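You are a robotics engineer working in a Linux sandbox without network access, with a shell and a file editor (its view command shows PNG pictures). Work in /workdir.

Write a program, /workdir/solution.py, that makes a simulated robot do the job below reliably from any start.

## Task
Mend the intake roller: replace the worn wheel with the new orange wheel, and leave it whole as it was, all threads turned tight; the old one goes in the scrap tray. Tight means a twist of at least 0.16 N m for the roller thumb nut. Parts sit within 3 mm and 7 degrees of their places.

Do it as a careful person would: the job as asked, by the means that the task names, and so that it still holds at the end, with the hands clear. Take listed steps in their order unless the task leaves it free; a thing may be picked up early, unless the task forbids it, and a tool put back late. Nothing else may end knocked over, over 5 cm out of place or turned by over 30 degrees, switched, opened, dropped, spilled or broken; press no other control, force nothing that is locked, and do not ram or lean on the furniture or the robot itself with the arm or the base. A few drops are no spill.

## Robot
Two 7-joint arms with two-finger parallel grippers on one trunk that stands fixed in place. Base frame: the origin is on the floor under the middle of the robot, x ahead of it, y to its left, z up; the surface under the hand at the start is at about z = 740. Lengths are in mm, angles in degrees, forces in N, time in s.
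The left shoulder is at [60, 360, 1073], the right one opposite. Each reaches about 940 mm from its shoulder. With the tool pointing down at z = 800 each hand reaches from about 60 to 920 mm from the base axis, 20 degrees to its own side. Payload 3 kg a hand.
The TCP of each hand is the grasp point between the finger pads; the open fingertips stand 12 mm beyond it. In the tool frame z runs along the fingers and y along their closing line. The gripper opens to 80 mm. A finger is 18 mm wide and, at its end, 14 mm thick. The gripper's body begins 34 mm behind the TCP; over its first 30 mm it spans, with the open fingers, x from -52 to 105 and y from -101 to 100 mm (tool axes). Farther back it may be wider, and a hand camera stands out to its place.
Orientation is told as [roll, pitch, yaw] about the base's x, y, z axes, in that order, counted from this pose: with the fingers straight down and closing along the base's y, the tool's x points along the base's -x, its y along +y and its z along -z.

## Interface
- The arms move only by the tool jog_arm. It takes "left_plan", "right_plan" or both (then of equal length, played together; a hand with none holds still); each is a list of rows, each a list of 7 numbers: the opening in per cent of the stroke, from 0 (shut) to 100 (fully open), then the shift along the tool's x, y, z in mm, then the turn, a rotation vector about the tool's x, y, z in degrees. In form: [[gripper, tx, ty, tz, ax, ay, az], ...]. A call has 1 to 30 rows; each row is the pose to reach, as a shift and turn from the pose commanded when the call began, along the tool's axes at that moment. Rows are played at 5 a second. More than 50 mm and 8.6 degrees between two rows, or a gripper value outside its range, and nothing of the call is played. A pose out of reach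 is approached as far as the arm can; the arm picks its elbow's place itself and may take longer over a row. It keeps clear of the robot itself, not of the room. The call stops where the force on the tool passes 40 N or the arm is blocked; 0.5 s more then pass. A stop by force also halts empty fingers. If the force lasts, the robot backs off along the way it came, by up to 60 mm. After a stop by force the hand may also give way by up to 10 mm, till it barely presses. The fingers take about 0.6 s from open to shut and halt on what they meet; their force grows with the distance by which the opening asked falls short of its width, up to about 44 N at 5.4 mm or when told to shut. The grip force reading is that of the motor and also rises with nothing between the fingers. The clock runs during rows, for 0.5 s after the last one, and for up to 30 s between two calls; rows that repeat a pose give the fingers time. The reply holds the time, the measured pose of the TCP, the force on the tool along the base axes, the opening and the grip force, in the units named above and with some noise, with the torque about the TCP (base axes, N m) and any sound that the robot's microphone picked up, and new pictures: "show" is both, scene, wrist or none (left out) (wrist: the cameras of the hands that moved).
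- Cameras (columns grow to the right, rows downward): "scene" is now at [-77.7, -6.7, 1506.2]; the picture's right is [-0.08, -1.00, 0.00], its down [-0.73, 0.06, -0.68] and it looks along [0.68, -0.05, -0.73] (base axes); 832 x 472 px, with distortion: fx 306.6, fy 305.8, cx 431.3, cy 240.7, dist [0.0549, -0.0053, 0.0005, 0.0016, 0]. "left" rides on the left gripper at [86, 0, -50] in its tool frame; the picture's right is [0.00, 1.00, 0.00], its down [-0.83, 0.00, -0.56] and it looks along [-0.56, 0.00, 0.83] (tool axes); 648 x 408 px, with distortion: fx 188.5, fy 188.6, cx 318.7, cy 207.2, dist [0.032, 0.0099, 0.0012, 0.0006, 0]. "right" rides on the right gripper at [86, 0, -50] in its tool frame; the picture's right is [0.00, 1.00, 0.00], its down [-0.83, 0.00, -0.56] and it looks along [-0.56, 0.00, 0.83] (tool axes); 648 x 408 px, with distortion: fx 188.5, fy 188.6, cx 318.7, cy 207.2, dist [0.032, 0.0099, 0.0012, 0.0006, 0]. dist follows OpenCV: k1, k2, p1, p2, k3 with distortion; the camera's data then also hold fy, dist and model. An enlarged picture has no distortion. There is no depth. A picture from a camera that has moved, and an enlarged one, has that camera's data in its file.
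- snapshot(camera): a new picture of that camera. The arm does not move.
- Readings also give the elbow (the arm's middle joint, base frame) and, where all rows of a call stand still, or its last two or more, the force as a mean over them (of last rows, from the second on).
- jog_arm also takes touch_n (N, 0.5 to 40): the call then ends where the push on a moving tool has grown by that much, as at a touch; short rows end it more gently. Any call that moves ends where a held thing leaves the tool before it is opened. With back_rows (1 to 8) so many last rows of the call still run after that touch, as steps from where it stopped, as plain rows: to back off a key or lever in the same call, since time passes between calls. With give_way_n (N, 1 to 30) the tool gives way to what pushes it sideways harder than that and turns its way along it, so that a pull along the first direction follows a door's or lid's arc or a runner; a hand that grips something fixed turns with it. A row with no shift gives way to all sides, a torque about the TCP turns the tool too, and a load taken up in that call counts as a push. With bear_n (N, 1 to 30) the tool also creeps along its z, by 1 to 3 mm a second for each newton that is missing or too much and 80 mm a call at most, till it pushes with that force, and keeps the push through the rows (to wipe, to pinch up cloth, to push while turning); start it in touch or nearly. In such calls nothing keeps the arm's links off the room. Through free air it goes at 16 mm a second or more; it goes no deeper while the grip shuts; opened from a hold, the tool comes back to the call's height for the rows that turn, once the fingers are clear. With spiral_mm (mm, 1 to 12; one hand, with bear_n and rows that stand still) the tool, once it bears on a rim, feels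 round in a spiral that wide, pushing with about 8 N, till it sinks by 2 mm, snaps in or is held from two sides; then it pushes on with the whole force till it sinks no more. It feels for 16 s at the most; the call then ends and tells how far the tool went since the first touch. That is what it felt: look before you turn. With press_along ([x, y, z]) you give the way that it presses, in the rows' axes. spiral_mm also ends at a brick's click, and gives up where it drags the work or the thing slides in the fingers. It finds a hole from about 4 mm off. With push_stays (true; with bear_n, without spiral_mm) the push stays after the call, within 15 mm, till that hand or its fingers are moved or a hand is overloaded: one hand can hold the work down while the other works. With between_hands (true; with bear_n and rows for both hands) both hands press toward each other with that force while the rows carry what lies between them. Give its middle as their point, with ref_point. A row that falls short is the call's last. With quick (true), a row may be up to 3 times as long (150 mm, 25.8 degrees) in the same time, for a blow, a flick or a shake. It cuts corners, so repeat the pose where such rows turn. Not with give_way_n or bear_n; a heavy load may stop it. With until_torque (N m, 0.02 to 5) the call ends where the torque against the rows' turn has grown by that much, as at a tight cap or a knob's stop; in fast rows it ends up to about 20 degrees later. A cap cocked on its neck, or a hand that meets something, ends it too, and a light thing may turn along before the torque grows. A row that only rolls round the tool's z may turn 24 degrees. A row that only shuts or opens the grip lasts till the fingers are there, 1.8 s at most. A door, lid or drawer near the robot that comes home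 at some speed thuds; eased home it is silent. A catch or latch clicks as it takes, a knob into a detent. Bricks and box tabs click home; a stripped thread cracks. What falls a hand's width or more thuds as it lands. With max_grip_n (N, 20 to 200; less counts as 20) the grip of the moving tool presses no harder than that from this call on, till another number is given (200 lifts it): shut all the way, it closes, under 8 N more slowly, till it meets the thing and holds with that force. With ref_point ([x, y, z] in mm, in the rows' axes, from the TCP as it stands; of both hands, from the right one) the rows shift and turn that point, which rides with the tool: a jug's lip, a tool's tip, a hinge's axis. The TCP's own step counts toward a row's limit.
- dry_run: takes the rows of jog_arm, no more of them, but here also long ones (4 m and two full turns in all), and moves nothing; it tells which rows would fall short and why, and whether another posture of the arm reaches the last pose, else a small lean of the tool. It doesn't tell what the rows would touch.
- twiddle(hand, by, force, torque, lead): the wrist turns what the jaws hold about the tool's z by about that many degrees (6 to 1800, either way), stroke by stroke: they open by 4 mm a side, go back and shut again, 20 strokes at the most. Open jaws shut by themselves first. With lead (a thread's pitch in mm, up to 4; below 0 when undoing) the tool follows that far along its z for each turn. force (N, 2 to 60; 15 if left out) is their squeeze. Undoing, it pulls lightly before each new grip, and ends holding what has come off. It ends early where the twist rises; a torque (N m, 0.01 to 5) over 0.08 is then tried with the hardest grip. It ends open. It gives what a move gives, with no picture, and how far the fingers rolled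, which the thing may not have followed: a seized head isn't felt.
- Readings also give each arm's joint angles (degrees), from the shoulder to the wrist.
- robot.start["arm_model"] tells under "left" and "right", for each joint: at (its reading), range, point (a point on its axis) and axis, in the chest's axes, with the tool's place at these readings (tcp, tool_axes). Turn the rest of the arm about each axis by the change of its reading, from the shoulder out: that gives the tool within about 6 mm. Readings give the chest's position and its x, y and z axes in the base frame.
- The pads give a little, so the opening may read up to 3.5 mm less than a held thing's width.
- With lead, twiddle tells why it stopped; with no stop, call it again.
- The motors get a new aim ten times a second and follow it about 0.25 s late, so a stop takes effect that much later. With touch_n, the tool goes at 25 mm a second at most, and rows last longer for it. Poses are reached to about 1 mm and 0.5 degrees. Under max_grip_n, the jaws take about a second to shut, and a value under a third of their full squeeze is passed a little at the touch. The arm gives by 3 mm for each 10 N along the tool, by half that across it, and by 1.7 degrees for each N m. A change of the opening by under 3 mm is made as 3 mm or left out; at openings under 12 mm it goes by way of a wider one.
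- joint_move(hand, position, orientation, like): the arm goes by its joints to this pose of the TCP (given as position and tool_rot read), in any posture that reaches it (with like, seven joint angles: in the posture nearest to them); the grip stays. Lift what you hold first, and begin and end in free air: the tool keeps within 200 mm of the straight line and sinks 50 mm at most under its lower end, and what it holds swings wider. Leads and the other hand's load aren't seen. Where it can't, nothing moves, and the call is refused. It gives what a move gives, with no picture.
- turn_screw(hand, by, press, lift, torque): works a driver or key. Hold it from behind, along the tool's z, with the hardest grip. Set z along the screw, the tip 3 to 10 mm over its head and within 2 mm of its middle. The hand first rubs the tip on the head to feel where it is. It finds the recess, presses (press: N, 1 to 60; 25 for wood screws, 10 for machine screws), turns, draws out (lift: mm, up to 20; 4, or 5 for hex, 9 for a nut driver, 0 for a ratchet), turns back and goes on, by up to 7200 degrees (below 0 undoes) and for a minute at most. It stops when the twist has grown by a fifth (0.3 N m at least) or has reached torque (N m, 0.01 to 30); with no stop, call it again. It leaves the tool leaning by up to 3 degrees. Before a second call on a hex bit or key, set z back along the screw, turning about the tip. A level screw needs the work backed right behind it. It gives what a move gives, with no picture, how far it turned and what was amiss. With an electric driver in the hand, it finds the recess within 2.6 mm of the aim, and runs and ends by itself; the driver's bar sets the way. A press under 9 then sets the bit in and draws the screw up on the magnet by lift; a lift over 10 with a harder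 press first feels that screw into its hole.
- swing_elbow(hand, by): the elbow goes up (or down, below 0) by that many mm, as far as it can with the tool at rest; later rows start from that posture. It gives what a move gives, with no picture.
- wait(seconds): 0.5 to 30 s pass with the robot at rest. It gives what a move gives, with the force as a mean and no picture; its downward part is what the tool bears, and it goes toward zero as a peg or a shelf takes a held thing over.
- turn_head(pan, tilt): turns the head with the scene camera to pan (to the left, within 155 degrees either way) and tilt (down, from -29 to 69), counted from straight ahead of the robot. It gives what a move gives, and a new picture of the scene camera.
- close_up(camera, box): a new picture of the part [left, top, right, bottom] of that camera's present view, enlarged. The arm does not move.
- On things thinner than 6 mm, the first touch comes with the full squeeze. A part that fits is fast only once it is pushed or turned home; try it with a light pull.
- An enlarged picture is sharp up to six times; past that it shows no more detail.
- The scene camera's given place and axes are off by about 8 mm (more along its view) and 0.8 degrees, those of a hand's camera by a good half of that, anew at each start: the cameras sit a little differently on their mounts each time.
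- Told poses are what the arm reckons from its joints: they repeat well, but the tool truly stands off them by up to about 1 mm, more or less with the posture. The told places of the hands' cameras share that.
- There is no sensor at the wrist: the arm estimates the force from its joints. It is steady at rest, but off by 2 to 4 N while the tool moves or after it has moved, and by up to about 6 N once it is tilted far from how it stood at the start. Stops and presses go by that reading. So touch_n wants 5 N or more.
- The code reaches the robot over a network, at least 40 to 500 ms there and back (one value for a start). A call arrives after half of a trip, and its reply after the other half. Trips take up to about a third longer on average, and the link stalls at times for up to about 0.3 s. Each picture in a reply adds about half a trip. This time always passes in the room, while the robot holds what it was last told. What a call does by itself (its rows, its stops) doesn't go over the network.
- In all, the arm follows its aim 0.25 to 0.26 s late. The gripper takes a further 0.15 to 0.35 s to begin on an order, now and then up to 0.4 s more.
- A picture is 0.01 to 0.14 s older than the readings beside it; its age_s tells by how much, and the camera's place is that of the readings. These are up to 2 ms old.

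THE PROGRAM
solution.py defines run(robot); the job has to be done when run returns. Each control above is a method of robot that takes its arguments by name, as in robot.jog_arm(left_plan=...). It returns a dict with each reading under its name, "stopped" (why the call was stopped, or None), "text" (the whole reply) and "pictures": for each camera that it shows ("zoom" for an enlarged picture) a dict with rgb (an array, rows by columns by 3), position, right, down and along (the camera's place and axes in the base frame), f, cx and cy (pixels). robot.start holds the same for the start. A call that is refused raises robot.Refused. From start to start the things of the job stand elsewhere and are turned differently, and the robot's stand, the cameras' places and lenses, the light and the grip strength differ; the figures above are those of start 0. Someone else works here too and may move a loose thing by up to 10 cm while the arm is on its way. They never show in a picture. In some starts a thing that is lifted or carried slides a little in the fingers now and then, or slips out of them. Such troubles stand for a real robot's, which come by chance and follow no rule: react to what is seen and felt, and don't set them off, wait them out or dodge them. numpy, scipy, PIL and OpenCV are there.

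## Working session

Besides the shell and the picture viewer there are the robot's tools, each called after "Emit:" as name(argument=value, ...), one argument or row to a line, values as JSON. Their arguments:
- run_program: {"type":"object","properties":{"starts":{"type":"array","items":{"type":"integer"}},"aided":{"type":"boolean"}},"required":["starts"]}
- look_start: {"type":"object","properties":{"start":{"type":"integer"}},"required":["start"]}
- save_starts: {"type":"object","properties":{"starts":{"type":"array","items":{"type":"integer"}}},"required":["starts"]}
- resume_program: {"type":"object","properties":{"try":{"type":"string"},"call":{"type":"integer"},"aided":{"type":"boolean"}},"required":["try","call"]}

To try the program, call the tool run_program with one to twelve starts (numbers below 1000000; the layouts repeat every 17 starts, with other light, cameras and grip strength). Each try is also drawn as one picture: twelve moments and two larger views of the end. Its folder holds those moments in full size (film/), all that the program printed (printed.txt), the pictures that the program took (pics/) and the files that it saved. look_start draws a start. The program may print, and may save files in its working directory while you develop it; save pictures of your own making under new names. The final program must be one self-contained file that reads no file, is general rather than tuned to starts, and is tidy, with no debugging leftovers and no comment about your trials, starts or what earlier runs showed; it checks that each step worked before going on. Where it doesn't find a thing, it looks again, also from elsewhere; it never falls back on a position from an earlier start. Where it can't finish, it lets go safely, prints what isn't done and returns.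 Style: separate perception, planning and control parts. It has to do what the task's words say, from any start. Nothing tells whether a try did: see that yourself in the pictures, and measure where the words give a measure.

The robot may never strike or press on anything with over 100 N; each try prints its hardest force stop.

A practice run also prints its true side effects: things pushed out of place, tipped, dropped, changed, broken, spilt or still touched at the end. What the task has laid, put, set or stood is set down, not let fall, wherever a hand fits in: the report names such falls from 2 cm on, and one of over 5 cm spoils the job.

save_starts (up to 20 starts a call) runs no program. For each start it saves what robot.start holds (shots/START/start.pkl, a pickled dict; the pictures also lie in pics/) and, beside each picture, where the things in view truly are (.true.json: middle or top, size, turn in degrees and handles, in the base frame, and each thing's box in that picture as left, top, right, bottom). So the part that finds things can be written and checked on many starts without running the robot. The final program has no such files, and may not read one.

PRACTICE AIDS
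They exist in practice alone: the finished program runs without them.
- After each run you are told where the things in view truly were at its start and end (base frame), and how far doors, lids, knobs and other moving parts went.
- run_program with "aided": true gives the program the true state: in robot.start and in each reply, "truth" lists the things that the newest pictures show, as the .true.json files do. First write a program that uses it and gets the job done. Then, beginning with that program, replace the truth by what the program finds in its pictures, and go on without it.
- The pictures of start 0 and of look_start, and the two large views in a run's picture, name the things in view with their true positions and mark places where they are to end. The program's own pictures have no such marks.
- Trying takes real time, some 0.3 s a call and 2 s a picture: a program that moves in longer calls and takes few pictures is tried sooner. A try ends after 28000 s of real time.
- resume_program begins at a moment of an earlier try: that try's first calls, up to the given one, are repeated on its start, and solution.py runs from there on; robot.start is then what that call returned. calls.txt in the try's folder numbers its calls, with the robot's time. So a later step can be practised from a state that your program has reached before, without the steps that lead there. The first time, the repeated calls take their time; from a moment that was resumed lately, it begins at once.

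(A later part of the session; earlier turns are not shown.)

```bash
cd /workdir && cat src/p5_control.py && cat dev/harness.py && cat dev/sum.sh
```

```text
# ---------------------------------------------------------------- control

class Arm:
    """One arm. `pose` and `opening` are what was last commanded."""
    STROKE = 80.0

    def __init__(self, robot, name, bench):
        start = robot.start
        self.robot, self.name, self.bench, self.reading = robot, name, bench, start
        self.linkage = Linkage(start["arm_model"][name], start["chest position"], start["chest axes"])
        self.pose = pose_at(np.zeros(3), 180.0, 0.0)
        self.pose, self.opening, self.held_width = self.measured(), self.STROKE, None

    @property
    def joints(self):
        return np.array(self.reading[f"{self.name}_joint angles"], float)

    @property
    def width(self):
        return self.reading[f"{self.name}_opening"]

    @property
    def holds(self):
        return self.held_width is not None

    def measured(self):
        turn = Rotation.from_euler("xyz", self.reading[f"{self.name}_tool_rot"], degrees=True).as_matrix()
        return pose_from(np.array(self.reading[f"{self.name}_position"], float), turn @ np.diag([-1.0, 1.0, -1.0]), self.pose[3])

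    def play(self, poses, **options):
        """One call through the poses. Returns why it was stopped, if it was."""
        axes, goals = tool_axes(self.pose), np.array(poses)
        turns = Rotation.from_matrix(axes.T @ tool_axes(goals)).as_rotvec(degrees=True)
        for before, turn in zip(turns, turns[1:]):
            if np.linalg.norm(turn - before) > 180:
                turn -= 360 * turn / (np.linalg.norm(turn) + 1e-9)
        share = np.full((len(goals), 1), 100 * min(self.opening / self.STROKE, 1.0))
        rows = np.hstack([share, (goals[:, :3] - self.pose[:3]) @ axes, turns])
        self.reading = self.robot.jog_arm(**{f"{self.name}_plan": rows.tolist()}, **options)
        stopped = self.reading["stopped"]
        self.pose = goals[-1]
        if stopped or "bear_n" in options:
            self.pose = self.measured()
        if self.holds and ("left the tool" in (stopped or "") or self.width < self.held_width - 6.0):
            self.held_width = None
            raise Trouble("the part slipped out of the hand")
        return stopped

    def move(self, *goals, step=40.0, settle=False):
        """Through free air. With `settle`, the last pose is met as closely as the readings tell."""
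        poses = [self.pose]
        for goal in goals:
            if np.abs(goal - poses[-1]).max() > 1e-6:
                poses += steps_between(poses[-1], goal, step) + [goal]
        poses = poses[1:len(poses) - (not settle)] or [self.pose]
        for index in range(0, len(poses), 30):
            stopped = self.play(poses[index:index + 30])
            if stopped or np.linalg.norm(self.measured()[:3] - self.pose[:3]) > 6.0:
                self.pose = self.measured()
                raise Trouble(f"the {self.name} arm did not get through: {stopped or 'out of reach'}")
        for _ in range(2 * settle):
            if np.abs(self.measured() - goals[-1]).max() < 0.35:
                break
            self.pose = self.measured()
            self.play([goals[-1]] * 2)

    def travel(self, goal, opening=None, settle=False):
        """Follows the route to a planned pose. An empty hand may change its opening on the way."""
        if goal is None:
            raise Trouble(f"the {self.name} arm has no clear way")
        if opening is not None and not self.holds:
            self.opening = opening
        self.move(*self.bench.route(self.pose, goal, self.linkage), settle=settle)

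    def rise(self):
        """Straight up to the cruising height; slowly while a held part runs along the shaft."""
        on_shaft = self.holds and level_distance(self.pose, self.bench.foot) < 15.0
        if self.bench.cruising(self.pose)[2] > self.pose[2] + 1.0:
            self.move(self.bench.cruising(self.pose), step=9.0 if on_shaft else 25.0)

    def unwind(self):
        """Returns by the joints to the posture of the start."""
        start = self.robot.start
        self.reading = self.robot.joint_move(hand=self.name, position=start[f"{self.name}_position"],
                                             orientation=start[f"{self.name}_tool_rot"], like=start[f"{self.name}_joint angles"])
        self.pose = self.measured()

    def feel_to(self, goal, force=6.0):
        """Goes slowly toward the goal. Returns whether it met something."""
        return bool(self.play(steps_between(self.pose, goal, 5.0), touch_n=force))

    def roll(self, turn, rise=0.0, step=24.0, **options):
        """Turns the upright hand about its own axis; positive is anticlockwise from above."""
        start = self.pose
        stopped = self.play(steps_between(start, shifted(start, rise * UP, turn), 5.0, step - 1e-3 * (step < 24)), **options)
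        self.pose[3] = start[3] + turn / 2 + wrap(self.pose[3] - start[3] - turn / 2)
        return stopped

    def search_down(self, width):
        """Bears on a rim and feels round for the hole."""
        self.play([self.pose] * 3, bear_n=8, spiral_mm=width, press_along=(-tool_axes(self.pose)[2]).tolist())

    def open(self, opening):
        self.held_width = None
        if abs(opening - self.opening) > 0.5:
            self.opening = min(opening, self.STROKE)
            self.play([self.pose])

    def grip(self, width, force):
        """Shuts the fingers. Returns whether they hold something of that width."""
        self.opening = 0.0
        self.play([self.pose], max_grip_n=force)
        if self.width > width + 2.5:
            self.play([self.pose] * 3)
        if -4.5 < self.width - width < 2.5:
            self.held_width = self.width
        return self.holds


class HandCamera:
    """Takes an arm's pictures and corrects them for how the camera really sits."""

    def __init__(self, robot, arm):
        self.robot, self.arm = robot, arm
        self.first = View.of(robot.start["pictures"][arm.name])
        self.seat = Frame(self.first.position, self.first.axes).seen_from(Frame.of_tool(arm.measured()))
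        self.mount, self.wood = np.zeros(6), wood_colour(self.first)

    def corrected(self, view):
        """The view as it truly was taken, and the tool's frame at that moment."""
        tool = Frame(view.position, view.axes).carrying(Frame.upright(np.zeros(3)).seen_from(self.seat))
        return replace(view.remounted(tool.axes, self.mount), wood=self.wood), tool

    def wide(self):
        return View.of(self.robot.snapshot(camera=self.arm.name)["pictures"][self.arm.name])

    def close_up(self, point, radius):
        place = Frame.of_tool(self.arm.measured()).carrying(self.seat)
        box = self.corrected(replace(self.first, position=place.origin, axes=place.axes))[0].box_around(point, radius)
        return View.of(self.robot.close_up(camera=self.arm.name, box=box)["pictures"]["zoom"])


# ======== development harness
import pickle, time, traceback, sys
np.set_printoptions(precision=1, suppress=True, linewidth=200)
_CFG=eval(open('/workdir/dev/cfg.txt').read())
_LOG=open('log.txt','w'); _CALLS=open('moves.txt','w'); _FITS=[]; _M=[]; _S=[]
def log(*a):
    r=_S[0]; print(f'[{r.n}] t={r.t}',*[np.round(v,1) if isinstance(v,(float,np.ndarray)) else v for v in a],file=_LOG,flush=True)
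_NAMES={'green wheel':'green wheel','orange wheel':'orange wheel','worn wheel':'worn wheel','spacer':'roller spacer','bearing':'roller bearing','thumb nut':'roller thumb nut','scrap tray':'rol scrap'}
class Spy:
    def __init__(s,robot): s._r=robot; s.start=robot.start; s.Refused=robot.Refused; s.n=0; s.last=robot.start; s.t=0; s.truth=robot.start.get('truth') or []; s.zooms=0; s.dropped=0; s.rng=np.random.default_rng(int(abs(sum(robot.start['left_position'])*1000+robot.start['pictures']['scene']['position'][0]*77))+_CFG.get('seed',0)) if 'pictures' in robot.start and 'scene' in robot.start['pictures'] else np.random.default_rng(_CFG.get('seed',0))
    def __getattr__(s,name):
        f=getattr(s._r,name)
        def call(**kw):
            if name=='jog_arm' and _CFG.get('drops') and _M:
                h='left' if 'left_plan' in kw else 'right'; H=[x for x in (_M[0].main,_M[0].helper) if x.arm.name==h][0]; rows=kw[h+'_plan']
                if H.arm.holds and H.held is not None and len(kw)==1 and len(rows)>=4 and sys._getframe(2).f_code.co_name=='move' and H is _M[0].main and H.arm.pose[4]<60 and s.dropped<_CFG['drops'] and H.held.kind.name in _CFG.get('kinds',[H.held.kind.name]) and s.rng.random()<_CFG['p']:
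                    s.dropped+=1; k=s.rng.integers(1,len(rows)+1); rows=[list(x) for x in rows[:k]]
                    f(**{h+'_plan':rows}); s.n+=1
                    f(**{h+'_plan':[[min(100,(2*H.held.kind.radius+6)/0.8),0,0,0,0,0,0]]}); s.n+=1
                    r=dict(f(**{h+'_plan':[[0,0,0,0,0,0,0]]})); s.n+=1; r['stopped']='the held thing left the tool'; s.t=r['t']
                    log('NOTE DROP',H.held.kind.name,np.array(r[h+'_position'])-H.bench.foot); return r
            r=f(**kw); s.n+=1; s.last=r; s.t=r.get('t',s.t); s.zooms+=name=='close_up'
            if r.get('pictures') and r.get('truth'): s.truth=r['truth']
            x=[l for l in r['text'].split('\n') if l.startswith(('heard','stopped')) or 'reach' in l or 'went' in l]
            x=[l[:170] for l in x if 'changed by as much' not in l]
            if x: log('   TEXT',' | '.join(x))
            if name=='jog_arm':
                h='left' if 'left_plan' in kw else 'right'
                print(s.n,s.t,h,len(kw[h+'_plan']),{k:v for k,v in kw.items() if 'plan' not in k and k!='press_along'},r[h+'_position'],r[h+'_tool_rot'],'F',r[h+'_wrist_force'],'M',r[h+'_moment'],'o',r[h+'_opening'],r[h+'_gripper_force'],[int(v) for v in r[h+'_joint angles']],bool(r['stopped']),file=_CALLS,flush=True)
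            return r
        return call
def _wrap(cls,name,before=None,after=None):
    f=getattr(cls,name)
    def g(self,*a,**k):
        if before: before(self,*a,**k)
        r=f(self,*a,**k)
        if after: after(self,r,*a,**k)
        return r
    setattr(cls,name,g)
def _fi(self,view,kind): self.kind=kind
_wrap(OutlineFitter,'__init__',_fi)
def _fit(self,fit,look,guess,*a,**k):
    kind=self.kind; r=_S[0]; c=fit.frame.place(UP*look.height/2); txt=''; t=None
    fr=sys._getframe(2); tag=fr.f_code.co_name
    if tag in('inspect','<listcomp>'): tag=fr.f_back.f_code.co_name
    ts=[t for t in r.truth if t['name']==_NAMES.get(kind.name)]
    if ts:
        t=min(ts,key=lambda t:np.linalg.norm(np.array(t.get('centre') or t['top'])-c)); e=c-np.array(t.get('centre') or t['top'])
        txt=f"err {e} tilt {t.get('tilt')}"
    log('  ',tag,kind.name,kind.looks.index(look),fit.frame.origin,f'yaw {fit.frame.yaw:.1f} lean {fit.frame.lean:.1f} share {fit.share:.2f}',txt)
    _FITS.append(dict(n=r.n,zoom=r.zooms-1,tag=tag,kind=kind.name,look=kind.looks.index(look),view={k:v for k,v in vars(self.view).items() if k!='rgb'},fit=(fit.frame.origin,fit.frame.axes,fit.share),guess=(guess.origin,guess.axes),truth=t))
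_wrap(OutlineFitter,'fit',after=_fit)
_sh=sifted_hold
def sifted_hold(hold,seen,*a):
    r=_sh(hold,seen,*a); log('   hold shift',r[0],'lean',r[1],'raw',seen.origin-hold.origin)
    if r[0]>2.5 or r[1]>4: log('NOTE slid',r[0],r[1])
    return r
def _reh(self,cost,stops,*a,**k):
    fr=sys._getframe(2)
    while fr.f_code.co_name in('choose','choose_way','g'): fr=fr.f_back
    n=fr.f_code.co_name; ok=np.isfinite(cost)
    if n!='viewpoint' or not ok.any(): log('   plan',self.arm.name,n,f'{ok.sum()}/{len(ok)}',cost.min())
_wrap(Planner,'rehearse',after=_reh)
def _ft(self,r,goal,*a): log('   felt',r,self.measured()[:3]-goal[:3])
_wrap(Arm,'feel_to',after=_ft)
_wrap(Arm,'grip',after=lambda s,r,w,f: r or log('NOTE grip missed',s.width,w))
_wrap(Observer,'level_on_shaft',after=lambda s,r,p: log('   level',p.kind.name,r))
_wrap(Observer,'measure_roller',after=lambda s,r,f: log('   foot',r,s.bench.foot,'mount',s.camera.mount,s.arm.name))
_wrap(Handler,'pick_up',lambda s,p,g: log('   pick',s.arm.name,p.kind.name,g))
for _c,_n in ((Handler,'shift'),(Handler,'drag'),(Mender,'turn_over'),(Mender,'feel_for'),(Arm,'unwind'),(Bench,'overlook')):
    _wrap(_c,_n,lambda s,*a,_n=_n: log('NOTE',_n,getattr(getattr(s,'arm',None),'name',''),a and hasattr(a[0],'kind') and a[0].kind.name))
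def _ti(self,*a):
    Exception.__init__(self,*a); log('TROUBLE',*a,' <- '.join(f.name for f in traceback.extract_stack()[::-1][1:9] if f.name not in('g','attempt','run'))[:90])
Trouble.__init__=_ti
def _at(self,step,*things):
    log('STEP',step.__name__,*[t.kind.name for t in things])
    try:
        st=dict(parts=self.parts,new_wheel=self.new_wheel,tray=self.tray)
        pack=lambda t:dict(vars(t),kind=None,look=t.kind.looks.index(t.look),frame=t.frame and (t.frame.origin,t.frame.axes))
        allt=[*self.parts,self.new_wheel,self.tray]; b=self.bench
        pickle.dump(dict(things=[pack(t) for t in allt],bench={k:v for k,v in vars(b).items() if k not in('stack','loose','grid')},stack=[allt.index(t) for t in b.stack],loose=[allt.index(t) for t in b.loose],main=self.main.arm.name,laid=self.laid_in_tray,
            arms={h.arm.name:dict(pose=h.arm.pose,opening=h.arm.opening,mount=h.observer.camera.mount,wood=h.observer.camera.wood) for h in (self.main,self.helper)}),open(f'state{_S[0].n}.pkl','wb'))
    except Exception as e: log('state not saved',repr(e))
_wrap(Mender,'attempt',_at)
_wrap(Mender,'__init__',lambda s,r:_M.append(s))
_run=run
def run(robot):
    spy=Spy(robot); _S.append(spy)
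    pickle.dump(robot.start,open('start.pkl','wb'))
    try: _run(spy); log('END')
    except Exception as e:
        log('END CRASH',repr(e),' <- '.join(f'{f.name}:{f.lineno}' for f in traceback.extract_tb(e.__traceback__)[::-1] if f.name!='g'))
    pickle.dump(_FITS,open('fits.pkl','wb'))
#!/bin/bash
# compact summary of a run: dev/sum.sh 018
for d in $(ls -d /workdir/runs/$1_start* | sort -t t -k4 -n); do
  echo "== ${d##*_}: $(grep ' END' $d/log.txt | cut -c1-250) | $(grep -h 'Stopped\|mended' $d/printed.txt | cut -c1-110)"
  grep -h 'heard\|TROUBLE\|NOTE' $d/log.txt | cut -c1-170 | head -${2:-8}
done
```

```bash
cd /workdir && cat dev/off.py dev/common.py dev/restore.py; ls runs/028_start11 | head -30; ls runs/028_start11 | wc -l
```

```text
import pickle,glob,sys,time,os
os.chdir('/workdir')
for f in sorted(glob.glob('src/p*.py'))+['dev/restore.py']: exec(compile(open(f).read(),f,'exec'))
np.set_printoptions(precision=1,suppress=True,linewidth=170)
class Fake:
    Refused=KeyError
    def __init__(s,folder): s.start=pickle.load(open(folder+'/start.pkl','rb'))
def moment(folder,state,call=None):
    m=restore(Fake(folder),folder,state); arm_at(m,folder,call or state); return m
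def draw_bench(m,extra=(),path='view/m.png',k=4):
    b=m.bench; im=np.zeros((*b.grid.shape[:2],3),np.uint8); im[b.table]=(120,60,60); im[b.tall]=(60,0,0); im[b.table&~b.clutter()]=(150,150,120); im[b.bare]=(210,200,160)
    im=cv2.resize(im[::-1,::-1],None,fx=k,fy=k,interpolation=cv2.INTER_NEAREST)
    px=lambda p:tuple(int(v) for v in ((b.REACH-(p-b.foot)[[1,0]])/b.CELL+0.5)*k)
    cv2.circle(im,px(b.foot),int(55/5*k),(0,0,255),1)
    for t in b.loose: cv2.circle(im,px(t.frame.origin),int(t.look.radius/5*k),(255,0,0),2)
    for p in extra: cv2.circle(im,px(p[:3]),2,(0,128,0),-1)
    cv2.imwrite(path,im[...,::-1])
def why(h,stops,opening,ignore=None):
    """per candidate: min gap, min margin(joint), max short, final joints"""
    P=h.planner; stops=[s.reshape(-1,6) for s in np.broadcast_arrays(*stops)]; n=len(stops[0]); L=h.arm.linkage; gaps=P.bench.obstacles(ignore)
    balls=np.concatenate(hand_balls(opening,L.side)); radii=np.concatenate([balls[:,3],L.FOREARM[:,2]])
    J=np.tile(h.arm.joints,(n,1)); here=np.tile(h.arm.pose,(n,1)); gap=np.full(n,999.); mar=np.full((n,7),999.); sh=np.zeros(n)
    for stop in stops:
        for c in P.bench.route(here,stop,L):
            for poses in steps_between(here,c,45.,12.):
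                J,fa,s=L.follow(J,poses); cen=np.concatenate([poses[:,None,:3]+balls[:,:3]@tool_axes(poses).transpose(0,2,1),fa],1)
                gap=np.minimum(gap,gaps(cen,radii,level_distance(poses,P.bench.foot)>6)); sh=np.maximum(sh,s)
                mar=np.minimum(mar,np.minimum(J-L.limits[:,0],L.limits[:,1]-J))
            here=c
    cost=P.rehearse(stops,opening,ignore)
    for i in range(n): print(stops[-1][i].round(0),f'gap {gap[i]:.0f} margin {mar[i].min():.0f}(j{mar[i].argmin()+1}) short {sh[i]:.0f} agil {L.agility(J[i:i+1])[0]:.0f} cost {cost[i]:.0f}',J[i].round(0))
def verbose():
    f=Planner.rehearse
    def g(self,stops,*a,**k):
        t=time.time(); c=f(self,stops,*a,**k); print('   ',np.isfinite(c).sum(),len(c),c.min().round(0),f'{time.time()-t:.1f}s'); return c
    Planner.rehearse=g
import json
from PIL import Image
def view_of(path):
    d=json.load(open(path[:-4]+'.json')); d['rgb']=np.asarray(Image.open(path).convert('RGB')); return View.of(d)
import pickle,glob,sys,time
for f in ('p0_head','p1_geometry','p2_parts','p3a_view','p3b_fit','p3c_find'):
    try: exec(compile(open(f'/workdir/src/{f}.py').read(),f,'exec'))
    except FileNotFoundError: pass
np.set_printoptions(precision=2,suppress=True,linewidth=170)
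from PIL import Image,ImageDraw
def recs(pat='runs/014_*/rec.pkl'):
    return {int(f.split('start')[1].split('/')[0]):pickle.load(open(f,'rb')) for f in sorted(glob.glob(pat))}
def tr(r,name):
    for src in [r['start']]+list(r['shots'].values()):
        for t in src.get('truth') or []:
            if t['name']==name: return t
def sheet(ims,cols,path='view/m.png'):
    ims=[Image.fromarray(np.clip(i,0,255).astype(np.uint8)) if isinstance(i,np.ndarray) else i for i in ims]
    w=max(i.width for i in ims);h=max(i.height for i in ims)
    M=Image.new('RGB',(w*cols,h*((len(ims)+cols-1)//cols)))
    for k,i in enumerate(ims): M.paste(i,(k%cols*w,k//cols*h))
    M.save(path)
def drawfit(v,outline,frame,size=300,rad=None,label=''):
    p=v.project(frame.place(outline[:,0])); c=p.mean(0); r=np.abs(p-c).max()*1.3 if rad is None else rad/v.pixel_size(frame.origin)
    k=size/2/r; M=np.array([[k,0,size/2-k*c[0]],[0,k,size/2-k*c[1]]])
    im=cv2.warpAffine(255*(np.clip(v.rgb,0,255)/255)**0.7,M,(size,size),flags=cv2.INTER_CUBIC).clip(0,255).astype(np.uint8)
    for q in (p-c)*k+size/2: cv2.circle(im,(int(q[0]*8),int(q[1]*8)),6,(0,255,255),-1,cv2.LINE_AA,3)
    cv2.putText(im,label,(2,12),0,0.42,(255,255,0),1,cv2.LINE_AA); return im
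def fits_of(folder):
    F=pickle.load(open(folder+'/fits.pkl','rb'))
    zooms=sorted(glob.glob(folder+'/pics/*zoom*.png'))
    return F,zooms
def load_fits(pat,pred=lambda f:True):
    out=[]
    for folder in sorted(glob.glob(pat)):
        try: F,z=fits_of(folder)
        except Exception: continue
        for f in F:
            if pred(f):
                f['v']=View(rgb=np.asarray(Image.open(z[f['zoom']]).convert('RGB'),np.float32),**f['view']); f['folder']=folder; f['frame']=Frame(*f['fit'][:2]); f['K']=KINDS[f['kind']]; f['L']=f['K'].looks[f['look']]; out.append(f)
    return out
def show(fs,cols=4,size=330,rad=None): sheet([drawfit(f['v'],f['L'].outline(f['frame'],f['v'].position),f['frame'],size,rad,label=f"{f['folder'][5:]} {f['n']} {f['fit'][2]:.2f}") for f in fs],cols)
KINDS={k.name:k for k in (GREEN_WHEEL,ORANGE_WHEEL,WORN_WHEEL,SPACER,BEARING,NUT,SHAFT_END,TRAY)}
def pic_of(folder,call):
    """the picture taken by a call"""
    calls=[l.split() for l in open(folder+'/calls.txt') if l[0].isdigit()]
    idx=[int(c[0]) for c in calls if c[3] in('snapshot','close_up','turn_head')]
    ps=sorted(glob.glob(folder+'/pics/*.png'),key=lambda p:int(p.split('/')[-1].split('_')[0])); ps=ps[len(ps)-len(idx):]
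    return ps[idx.index(call)]

# ======== restoring a recorded moment (development only)
import pickle, re
def restore(robot, folder, call, reading=None):
    st=pickle.load(open(f'{folder}/state{call}.pkl','rb'))
    m=Mender(robot); allt=[*m.parts,m.new_wheel,m.tray]; b=m.bench
    for t,d in zip(allt,st['things']):
        for k,v in d.items():
            if k=='kind': continue
            setattr(t,k,t.kind.looks[v] if k=='look' else (v and Frame(*v)) if k=='frame' else v)
    b.centre_on(st['bench']['foot']); vars(b).update(st['bench']); b.stack=[allt[i] for i in st['stack']]; b.loose=[allt[i] for i in st['loose']]
    if st['main']!=m.main.arm.name: m.main,m.helper=m.helper,m.main
    m.laid_in_tray=st['laid']
    for h in (m.main,m.helper):
        a=st['arms'][h.arm.name]; h.arm.pose,h.arm.opening=a['pose'],a['opening']; h.observer.camera.mount,h.observer.camera.wood=a['mount'],a['wood']
        if reading: h.arm.reading=reading
    return m
def arm_at(m,folder,call):
    for h in (m.main,m.helper):
        ls=[l for l in open(folder+'/moves.txt') if int(l.split()[0])<=call and l.split()[2]==h.arm.name]
        if not ls: continue
        v=[eval(x) for x in re.findall(r'\[[-\d., ]+\]',ls[-1])]; n=h.arm.name
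        h.arm.reading={n+'_position':v[-5],n+'_tool_rot':v[-4],n+'_joint angles':v[-1],n+'_opening':80.0}; h.arm.pose=h.arm.measured()
calls.txt
film
film.png
fits.pkl
log.txt
moves.txt
pics
printed.txt
solution.py
start.pkl
state0.pkl
state1004.pkl
state118.pkl
state158.pkl
state160.pkl
state235.pkl
state250.pkl
state265.pkl
state28.pkl
state288.pkl
state309.pkl
state31.pkl
state333.pkl
state359.pkl
state40.pkl
state914.pkl
state933.pkl
27
```

```bash
cd /workdir && awk -F'[][]' '$2>=158 && $2<=260' runs/028_start11/log.txt | grep -v ' plan ' | cut -c1-170 | head -70; echo ....; awk -F'[][]' '$2>=865 && $2<=935' runs/028_start11/log.txt | grep -v ' plan '| cut -c1-170 | head -50
```

```text
[158] t=238.2    identify bearing 0 [ 665.  -210.4  740.3] yaw 10.5 lean 0.0 share 1.00 err [ 0.  -0.4 -0.3] tilt 0
[158] t=238.2 STEP measure_shaft
[160] t=241.8    shaft_yaw shaft 0 [604.9 -30.1 939.7] yaw -30.4 lean 0.0 share 0.96 
[160] t=241.8 STEP take_off spacer
[167] t=251.4    felt False [ 0.2  0.2 -0.3]
[170] t=256.2    see_in_hand spacer 0 [604.8 -30.6 978. ] yaw -29.8 lean 0.5 share 0.73 err [ 0.7 -0.6 -0.5] tilt 0
[170] t=256.2    hold shift 0.7 lean 0.7 raw [-1.1 -0.4  0.4]
[173] t=262.8 NOTE DROP spacer [-150.5   29.4  116.7]
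[173] t=262.8 TROUBLE the part slipped out of the hand play <- move <- travel <- lower <- set_down <- take_off
[178] t=269.8    level_on_shaft spacer 0 [607.  -25.7 909.1] yaw -13.1 lean 0.0 share 0.04 err [ 2.   4.3 39.6] tilt 0
[179] t=269.8    level_on_shaft spacer 0 [607.8 -30.  939.2] yaw -28.2 lean 0.0 share 0.02 err [ 2.8 -0.  69.7] tilt 0
[181] t=277.3    level_on_shaft spacer 0 [602.9 -32.9 908.3] yaw -26.3 lean 0.0 share 0.12 err [-2.1 -2.9 38.8] tilt 0
[182] t=277.3    level_on_shaft spacer 0 [602.9 -29.8 935.8] yaw -23.9 lean 0.0 share 0.12 err [-2.1  0.2 66.3] tilt 0
[184] t=283.8    level_on_shaft spacer 0 [608.  -30.4 907.7] yaw 16.2 lean 0.0 share 0.02 err [ 3.  -0.4 38.2] tilt 0
[185] t=283.8    level_on_shaft spacer 0 [602.9 -27.  939.4] yaw 1.3 lean 0.0 share 0.06 err [-2.1  3.  69.9] tilt 0
[185] t=283.8    level spacer None
[188] t=287.0    identify spacer 0 [ 571.  -417.7  745. ] yaw -16.3 lean 0.0 share 0.29 err [ -34.  -387.7 -124.5] tilt 0
[188] t=287.0    identify spacer 1 [ 566.9 -437.1  739. ] yaw -0.2 lean 0.0 share 0.45 err [ -38.1 -407.1 -132.7] tilt 0
[189] t=287.0    identify spacer 0 [776.5 143.8 737.2] yaw 19.0 lean 0.0 share 0.47 err [ 171.5  173.8 -132.3] tilt 0
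[189] t=287.0    identify spacer 1 [791.  144.3 735.6] yaw 69.2 lean 0.0 share 0.35 err [ 186.   174.3 -136.1] tilt 0
[190] t=287.0    identify spacer 0 [ 809.8 -214.6  738.7] yaw 7.1 lean 0.0 share 0.22 err [ 204.8 -184.6 -130.8] tilt 0
[190] t=287.0    identify spacer 1 [ 822.2 -221.2  737.4] yaw -88.4 lean 0.0 share 0.45 err [ 217.2 -191.2 -134.3] tilt 0
[191] t=287.0    identify spacer 0 [ 568.6 -449.8  741.4] yaw 28.9 lean 0.0 share 0.09 err [ -36.4 -419.8 -128.1] tilt 0
[191] t=287.0    identify spacer 1 [ 561.  -451.1  744.9] yaw 89.9 lean 0.0 share 0.38 err [ -44.  -421.1 -126.8] tilt 0
[194] t=294.4    identify spacer 0 [ 672.8 -446.9  742.8] yaw 0.1 lean 0.0 share 0.21 err [  67.8 -416.9 -126.7] tilt 0
[194] t=294.4    identify spacer 1 [ 665.2 -436.6  741.5] yaw -0.1 lean 0.0 share 0.34 err [  60.2 -406.6 -130.2] tilt 0
[195] t=294.4    identify spacer 0 [ 660.5 -534.   738.1] yaw -33.0 lean 0.0 share 0.18 err [  55.5 -504.  -131.4] tilt 0
[195] t=294.4    identify spacer 1 [ 675.5 -534.9  740.4] yaw 14.4 lean 0.0 share 0.26 err [  70.5 -504.9 -131.3] tilt 0
[196] t=294.4    identify spacer 0 [ 564.5 -670.4  739. ] yaw -8.3 lean 0.0 share 0.16 err [ -40.5 -640.4 -130.5] tilt 0
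[196] t=294.4    identify spacer 1 [ 565.  -673.7  735.9] yaw 89.8 lean 0.0 share 0.39 err [ -40.  -643.7 -135.8] tilt 0
[197] t=294.4    identify spacer 0 [ 598.  -676.1  740.6] yaw -12.0 lean 0.0 share 0.10 err [  -7.  -646.1 -128.9] tilt 0
[197] t=294.4    identify spacer 1 [ 604.4 -688.   740.7] yaw 6.9 lean 0.0 share 0.34 err [  -0.6 -658.  -131. ] tilt 0
[200] t=301.4    identify spacer 0 [ 582.7 -421.5  743.1] yaw 0.3 lean 0.0 share 0.29 err [ -22.3 -391.5 -126.4] tilt 0
[200] t=301.4    identify spacer 1 [ 567.2 -450.   726.8] yaw 3.6 lean 0.0 share 0.49 err [ -37.8 -420.  -144.9] tilt 0
[201] t=301.4    identify spacer 0 [ 669.5 -418.   745.9] yaw -17.2 lean 0.0 share 0.22 err [  64.5 -388.  -123.6] tilt 0
[201] t=301.4    identify spacer 1 [ 678.1 -434.3  741.3] yaw -0.3 lean 0.0 share 0.38 err [  73.1 -404.3 -130.4] tilt 0
[202] t=301.4    identify spacer 0 [ 796.8 -216.8  741.2] yaw 13.8 lean 0.0 share 0.24 err [ 191.8 -186.8 -128.3] tilt 0
[202] t=301.4    identify spacer 1 [ 807.9 -216.7  740. ] yaw -88.4 lean 0.0 share 0.42 err [ 202.9 -186.7 -131.7] tilt 0
[203] t=301.4    identify spacer 0 [ 861.6 -244.3  738.5] yaw 0.9 lean 0.0 share 0.16 err [ 256.6 -214.3 -131. ] tilt 0
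[203] t=301.4    identify spacer 1 [ 867.5 -243.6  741.3] yaw -88.1 lean 0.0 share 0.40 err [ 262.5 -213.6 -130.4] tilt 0
[206] t=308.7    identify spacer 0 [ 958.1 -423.3  746.6] yaw 16.8 lean 0.0 share 0.32 err [ 353.1 -393.3 -122.9] tilt 0
[206] t=308.7    identify spacer 1 [ 970.3 -425.7  746.6] yaw 78.8 lean 0.0 share 0.45 err [ 365.3 -395.7 -125.1] tilt 0
[207] t=308.7    identify spacer 0 [ 477.8 -670.7  753.1] yaw -14.3 lean 0.0 share 0.54 err [-127.2 -640.7 -116.4] tilt 0
[207] t=308.7    identify spacer 1 [ 469.8 -680.6  742.5] yaw 38.8 lean 0.0 share 0.40 err [-135.2 -650.6 -129.2] tilt 0
[208] t=308.7    identify spacer 0 [1062.8 -334.5  732.1] yaw 15.9 lean 0.0 share 0.36 err [ 457.8 -304.5 -137.4] tilt 0
[208] t=308.7    identify spacer 1 [1063.1 -332.7  742.1] yaw 76.6 lean 0.0 share 0.36 err [ 458.1 -302.7 -129.6] tilt 0
[209] t=308.7    identify spacer 0 [ 602.4 -682.7  741.4] yaw 9.4 lean 0.0 share 0.19 err [  -2.6 -652.7 -128.1] tilt 0
[209] t=308.7    identify spacer 1 [ 599.7 -683.3  746.7] yaw 8.0 lean 0.0 share 0.31 err [  -5.3 -653.3 -125. ] tilt 0
[212] t=315.3    identify spacer 0 [ 464.1 -684.9  729.1] yaw -16.0 lean 0.0 share 0.36 err [   8.1 -683.9  -10.4] tilt 0
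[212] t=315.3    identify spacer 1 [ 466.5 -685.1  750.4] yaw 3.0 lean 0.0 share 0.28 err [-138.5 -655.1 -121.3] tilt 0
[213] t=315.3    identify spacer 0 [ 554.8 -684.2  743.6] yaw -28.5 lean 0.0 share 0.25 err [ -50.2 -654.2 -125.9] tilt 0
[213] t=315.3    identify spacer 1 [ 561.9 -681.8  741.6] yaw -90.1 lean 0.0 share 0.45 err [ -43.1 -651.8 -130.1] tilt 0
[214] t=315.3    identify spacer 0 [ 621.5 -691.5  741.4] yaw -8.0 lean 0.0 share 0.06 err [  16.5 -661.5 -128.1] tilt 0
[214] t=315.3    identify spacer 1 [ 614.7 -684.1  744.9] yaw 0.1 lean 0.0 share 0.31 err [   9.7 -654.1 -126.8] tilt 0
[217] t=323.0    identify spacer 0 [ 870.5 -346.   732.7] yaw 23.3 lean 0.0 share 0.35 err [ 265.5 -316.  -136.8] tilt 0
[217] t=323.0    identify spacer 1 [ 868.9 -343.8  745.7] yaw 82.5 lean 0.0 share 0.26 err [ 263.9 -313.8 -126. ] tilt 0
[218] t=323.0    identify spacer 0 [ 914.2 -309.4  733.1] yaw -10.6 lean 0.0 share 0.29 err [ 309.2 -279.4 -136.4] tilt 0
[218] t=323.0    identify spacer 1 [ 911.1 -310.6  742.2] yaw 80.5 lean 0.0 share 0.44 err [ 306.1 -280.6 -129.5] tilt 0
[219] t=323.0    identify spacer 0 [ 947.3 -382.7  738.3] yaw -24.5 lean 0.0 share 0.22 err [ 342.3 -352.7 -131.2] tilt 0
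[219] t=323.0    identify spacer 1 [ 940.4 -394.2  743.8] yaw 82.5 lean 0.0 share 0.39 err [ 335.4 -364.2 -127.9] tilt 0
[220] t=323.0    identify spacer 0 [ 939.6 -452.7  741.4] yaw 5.8 lean 0.0 share 0.29 err [ 334.6 -422.7 -128.1] tilt 0
[220] t=323.0    identify spacer 1 [ 930.7 -465.1  740.7] yaw 82.5 lean 0.0 share 0.36 err [ 325.7 -435.1 -131. ] tilt 0
[223] t=328.6    identify spacer 0 [ 878.2 -357.4  745.1] yaw 17.6 lean 0.0 share 0.34 err [ 273.2 -327.4  -49.4] tilt 0
[223] t=328.6    identify spacer 1 [ 875.1 -359.3  759.4] yaw -12.1 lean 0.0 share 0.40 err [ 270.1 -329.3  -37.3] tilt 0
[224] t=328.6    identify spacer 0 [1239.3 -352.2  738.7] yaw -9.5 lean 0.0 share 0.21 err [ 634.3 -322.2  -55.8] tilt 0
[224] t=328.6    identify spacer 1 [1233.2 -350.5  744.6] yaw 67.8 lean 0.0 share 0.33 err [ 628.2 -320.5  -52.1] tilt 0
[225] t=328.6    identify spacer 0 [1237.7 -395.4  738.3] yaw -4.6 lean 0.0 share 0.22 err [ 632.7 -365.4  -56.2] tilt 0
[225] t=328.6    identify spacer 1 [1227.8 -394.4  743.9] yaw -84.6 lean 0.0 share 0.30 err [ 622.8 -364.4  -52.8] tilt 0
[226] t=328.6    identify spacer 0 [1282.5 -380.4  740.1] yaw -2.3 lean 0.0 share 0.22 err [ 677.5 -350.4  -54.4] tilt 0
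[226] t=328.6    identify spacer 1 [1285.5 -380.3  740.8] yaw -0.4 lean 0.0 share 0.44 err [ 680.5 -350.3  -55.9] tilt 0
....
[866] t=1163.0    identify spacer 0 [1186.1 -146.7  741.9] yaw 26.3 lean 0.0 share 0.16 err [ 581.1 -116.7 -127.6] tilt 0
[866] t=1163.0    identify spacer 1 [1194.9 -144.3  741.6] yaw 82.2 lean 0.0 share 0.38 err [ 589.9 -114.3 -130.1] tilt 0
[867] t=1163.0    identify spacer 0 [ 906.4 -372.6  741.5] yaw 30.9 lean 0.0 share 0.19 err [ 301.4 -342.6 -128. ] tilt 0
[867] t=1163.0    identify spacer 1 [ 912.  -370.5  744.5] yaw 87.4 lean 0.0 share 0.39 err [ 307.  -340.5 -127.2] tilt 0
[868] t=1163.0    identify spacer 0 [1064.6 -464.7  740.6] yaw 30.2 lean 0.0 share 0.22 err [ 459.6 -434.7 -128.9] tilt 0
[868] t=1163.0    identify spacer 1 [1069.1 -463.2  743.9] yaw 84.0 lean 0.0 share 0.45 err [ 464.1 -433.2 -127.8] tilt 0
[869] t=1163.0    identify spacer 0 [ 699.8 -669.9  742. ] yaw -1.8 lean 0.0 share 0.28 err [  94.8 -639.9 -127.5] tilt 0
[869] t=1163.0    identify spacer 1 [ 691.7 -673.   741.3] yaw -0.1 lean 0.0 share 0.25 err [  86.7 -643.  -130.4] tilt 0
[872] t=1169.9    identify spacer 0 [ 675.4 -531.5  740.2] yaw -27.7 lean 0.0 share 0.16 err [  70.4 -501.5 -129.3] tilt 0
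[872] t=1169.9    identify spacer 1 [ 684.9 -519.3  741. ] yaw 89.9 lean 0.0 share 0.33 err [  79.9 -489.3 -130.7] tilt 0
[873] t=1169.9    identify spacer 0 [1080.4 -604.6  741. ] yaw 10.4 lean 0.0 share 0.17 err [ 475.4 -574.6 -128.5] tilt 0
[873] t=1169.9    identify spacer 1 [1085.3 -601.   740.8] yaw -4.8 lean 0.0 share 0.20 err [ 480.3 -571.  -130.9] tilt 0
[874] t=1169.9    identify spacer 0 [ 684.  -686.2  737.9] yaw 1.8 lean 0.0 share 0.23 err [  79.  -656.2 -131.6] tilt 0
[874] t=1169.9    identify spacer 1 [ 682.3 -683.6  739.8] yaw -0.0 lean 0.0 share 0.47 err [  77.3 -653.6 -131.9] tilt 0
[875] t=1169.9    identify spacer 0 [ 628.7 -683.4  743.3] yaw -6.4 lean 0.0 share 0.11 err [  23.7 -653.4 -126.2] tilt 0
[875] t=1169.9    identify spacer 1 [ 637.4 -683.5  742.7] yaw -0.0 lean 0.0 share 0.29 err [  32.4 -653.5 -129. ] tilt 0
[878] t=1177.5    identify spacer 0 [ 905.7 -340.6  738.8] yaw 0.8 lean 0.0 share 0.21 err [ 300.7 -310.6 -130.7] tilt 0
[878] t=1177.5    identify spacer 1 [ 918.7 -336.7  732.2] yaw 79.8 lean 0.0 share 0.54 err [ 313.7 -306.7 -139.5] tilt 0
[879] t=1177.5    identify spacer 0 [1046.  -362.8  741. ] yaw 8.0 lean 0.0 share 0.07 err [ 441.  -332.8 -128.5] tilt 0
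[879] t=1177.5    identify spacer 1 [1047.6 -362.1  742.2] yaw 81.9 lean 0.0 share 0.28 err [ 442.6 -332.1 -129.5] tilt 0
[880] t=1177.5    identify spacer 0 [ 959.7 -402.2  737.8] yaw 12.7 lean 0.0 share 0.25 err [ 354.7 -372.2 -131.7] tilt 0
[880] t=1177.5    identify spacer 1 [ 951.1 -412.4  739.2] yaw 81.9 lean 0.0 share 0.36 err [ 346.1 -382.4 -132.5] tilt 0
[881] t=1177.5    identify spacer 0 [ 948.1 -447.9  741.7] yaw 26.1 lean 0.0 share 0.17 err [ 343.1 -417.9 -127.8] tilt 0
[881] t=1177.5    identify spacer 1 [ 944.9 -453.9  737.5] yaw 81.8 lean 0.0 share 0.30 err [ 339.9 -423.9 -134.2] tilt 0
[884] t=1184.6    identify spacer 0 [765.3 136.8 740.7] yaw 28.2 lean 0.0 share 0.09 err [160.3 166.8 -53.8] tilt 0
[884] t=1184.6    identify spacer 1 [775.1 144.7 742.1] yaw 85.5 lean 0.0 share 0.12 err [170.1 174.7 -54.6] tilt 0
[885] t=1184.6    identify spacer 0 [ 794.5 -204.9  738.2] yaw 28.7 lean 0.0 share 0.30 err [ 189.5 -174.9  -56.3] tilt 0
[885] t=1184.6    identify spacer 1 [ 790.5 -199.2  738.7] yaw -88.3 lean 0.0 share 0.62 err [ 185.5 -169.2  -58. ] tilt 0
[886] t=1184.6    identify spacer 0 [ 888.1 -349.4  739. ] yaw 16.4 lean 0.0 share 0.25 err [ 283.1 -319.4  -55.5] tilt 0
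[886] t=1184.6    identify spacer 1 [ 888.  -340.8  745.7] yaw 76.0 lean 0.0 share 0.31 err [ 283.  -310.8  -51. ] tilt 0
[887] t=1184.6    identify spacer 0 [1223.7 -398.5  743.5] yaw -5.6 lean 0.0 share 0.18 err [ 618.7 -368.5  -51. ] tilt 0
[887] t=1184.6    identify spacer 1 [1218.6 -397.6  750.3] yaw -19.9 lean 0.0 share 0.36 err [ 613.6 -367.6  -46.4] tilt 0
[890] t=1190.8    identify spacer 0 [763.8 138.8 739.4] yaw 25.7 lean 0.0 share 0.17 err [158.8 168.8 -55.1] tilt 0
[890] t=1190.8    identify spacer 1 [778.6 145.  742.6] yaw 85.6 lean 0.0 share 0.26 err [173.6 175.  -54.1] tilt 0
[891] t=1190.8    identify spacer 0 [789.4 -15.8 733.2] yaw 28.0 lean 0.0 share 0.31 err [184.4  14.2 -61.3] tilt 0
[891] t=1190.8    identify spacer 1 [785.3 -28.4 740.5] yaw 84.7 lean 0.0 share 0.34 err [180.3   1.6 -56.2] tilt 0
[892] t=1190.8    identify spacer 0 [460.   -2.5 742.7] yaw 30.2 lean 0.0 share 0.99 err [ 4.  -1.5  3.2] tilt 0
[892] t=1190.8    pick right spacer [456.7  -1.2 757.3 359.9  45.    0. ]
[894] t=1198.4    identify spacer 0 [455.7  -1.  740.2] yaw -29.9 lean 0.0 share 0.93 err [-0.3  0.   0.7] tilt 0
[896] t=1201.9    felt False [ 1.7 -1.  -1.2]
[902] t=1211.3    see_in_hand spacer 0 [604.4 -30.4 979.9] yaw -31.5 lean 1.2 share 0.73 err [ 0.2 -0.2  0.4] tilt 1
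[902] t=1211.3    hold shift 2.1 lean 1.5 raw [-0.7 -0.2 -1.2]
[906] t=1217.4    felt True [-0.3  0.4 35.1]
[910] t=1224.9    TEXT the right tool went since the first touch: [0.1, 0.4, -30.4] | stopped in row 3 (right hand): it sank and bears again, or is held from two sides; t
[911] t=1226.1    felt True [0.  0.  4.3]
[914] t=1228.7    level_on_shaft spacer 0 [605.2 -30.3 907.9] yaw 30.1 lean 0.0 share 0.76 err [ 0.2 -0.3  0.4] tilt 0
[914] t=1228.7    level spacer 167.6
[914] t=1228.7 STEP put_on bearing
[917] t=1231.7    identify bearing 0 [ 665.  -210.3  740.2] yaw 10.2 lean 0.0 share 1.00 err [-0.  -0.3 -0.4] tilt 0
[917] t=1231.7    pick right bearing [ 664.1 -210.   757.3  340.4   45.     0. ]
```

View /workdir/runs/028_start11/film.png

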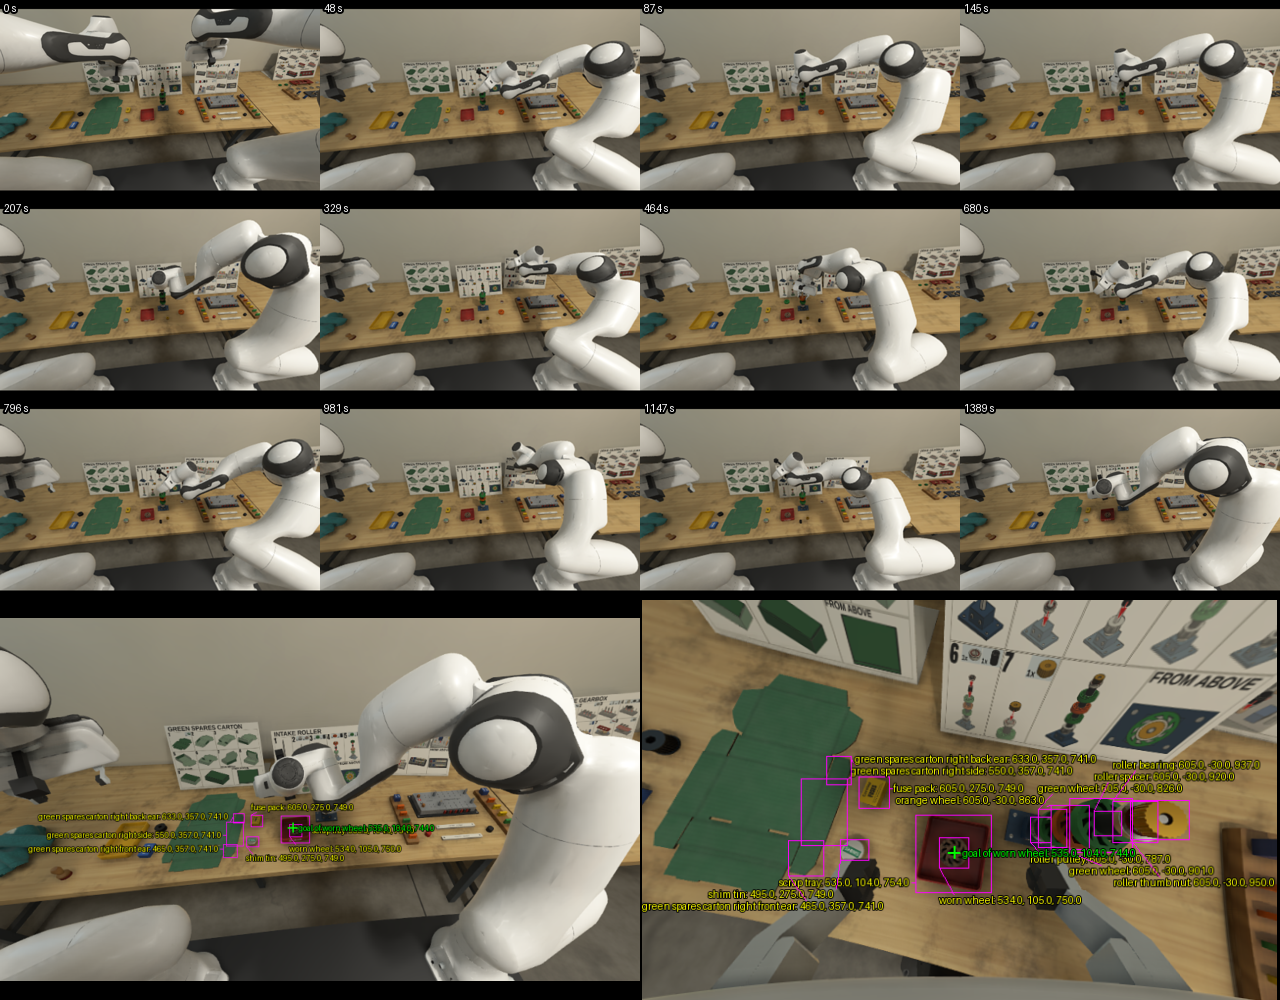

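```bash
cd /workdir && awk -F'[][]' '$2>=227 && $2<=252' runs/028_start11/log.txt | grep -v ' plan ' | cut -c1-150 | awk '!/share 0\.[0-5]/' | head -20; echo ....; grep -n 'TROUBLE\|NOTE\|STEP' runs/028_start11/log.txt | cut -c1-130 | sed -n 8,50p
```

```text
[235] t=342.9    identify spacer 0 [772.7 138.1 741.4] yaw 4.6 lean 0.0 share 0.61 err [ 167.7  168.1 -128.1] tilt 0
[235] t=342.9 STEP take_off green wheel
[242] t=354.0    felt False [ 0.3 -0.7  0.1]
[245] t=358.7    see_in_hand green wheel 0 [604.8 -30.4 976.4] yaw -90.0 lean 0.2 share 0.94 err [-0.2 -0.5 -1.3] tilt 0
[245] t=358.7    hold shift 0.7 lean 0.4 raw [-2.8 -0.7  1.4]
[247] t=365.0    felt True [ 0.8 -0.6  8.2]
[250] t=367.6    identify green wheel 0 [695.7 117.  738.1] yaw 30.3 lean 0.0 share 1.00 err [-0.3  0.  -1.6] tilt 0
[250] t=367.6 STEP take_off spacer
....
35:[142] t=215.3 TROUBLE the part slipped out of the hand play <- move <- rise <- lift_off_shaft <- take_off
45:[158] t=238.2 STEP measure_shaft
48:[160] t=241.8 STEP take_off spacer
54:[173] t=262.8 NOTE DROP spacer [-150.5   29.4  116.7]
55:[173] t=262.8 TROUBLE the part slipped out of the hand play <- move <- travel <- lower <- set_down <- take_off
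125:[235] t=342.9 STEP take_off green wheel
133:[250] t=367.6 STEP take_off spacer
141:[265] t=393.1 STEP scrap worn wheel
151:[288] t=426.6 STEP put_on orange wheel
166:[309] t=468.5 STEP put_on spacer
181:[333] t=510.3 STEP put_on green wheel
196:[359] t=553.9 STEP put_on spacer
273:[414] t=610.6 NOTE overlook  False
354:[470] t=676.2 NOTE overlook  False
355:[470] t=676.2 TROUBLE the spacer is out of reach improve <- fetch <- bring_to_stud <- put_on
434:[527] t=741.5 NOTE overlook  False
435:[527] t=741.5 TROUBLE the spacer is out of reach improve <- fetch <- bring_to_stud <- put_on
514:[584] t=805.3 NOTE overlook  False
515:[584] t=805.3 TROUBLE the spacer is out of reach improve <- fetch <- bring_to_stud <- put_on
516:[586] t=816.2 NOTE unwind  ()
597:[643] t=886.9 NOTE overlook  False
598:[643] t=886.9 TROUBLE the spacer is out of reach improve <- fetch <- bring_to_stud <- put_on
677:[699] t=954.5 NOTE overlook  False
678:[699] t=954.5 TROUBLE the spacer is out of reach improve <- fetch <- bring_to_stud <- put_on
793:[785] t=1051.8 TROUBLE the spacer was not found find <- fetch <- bring_to_stud <- put_on
794:[787] t=1062.1 NOTE unwind  ()
935:[914] t=1228.7 STEP put_on bearing
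948:[933] t=1257.8 STEP screw_on thumb nut
963:[1004] t=1383.5 STEP scrap worn wheel
```

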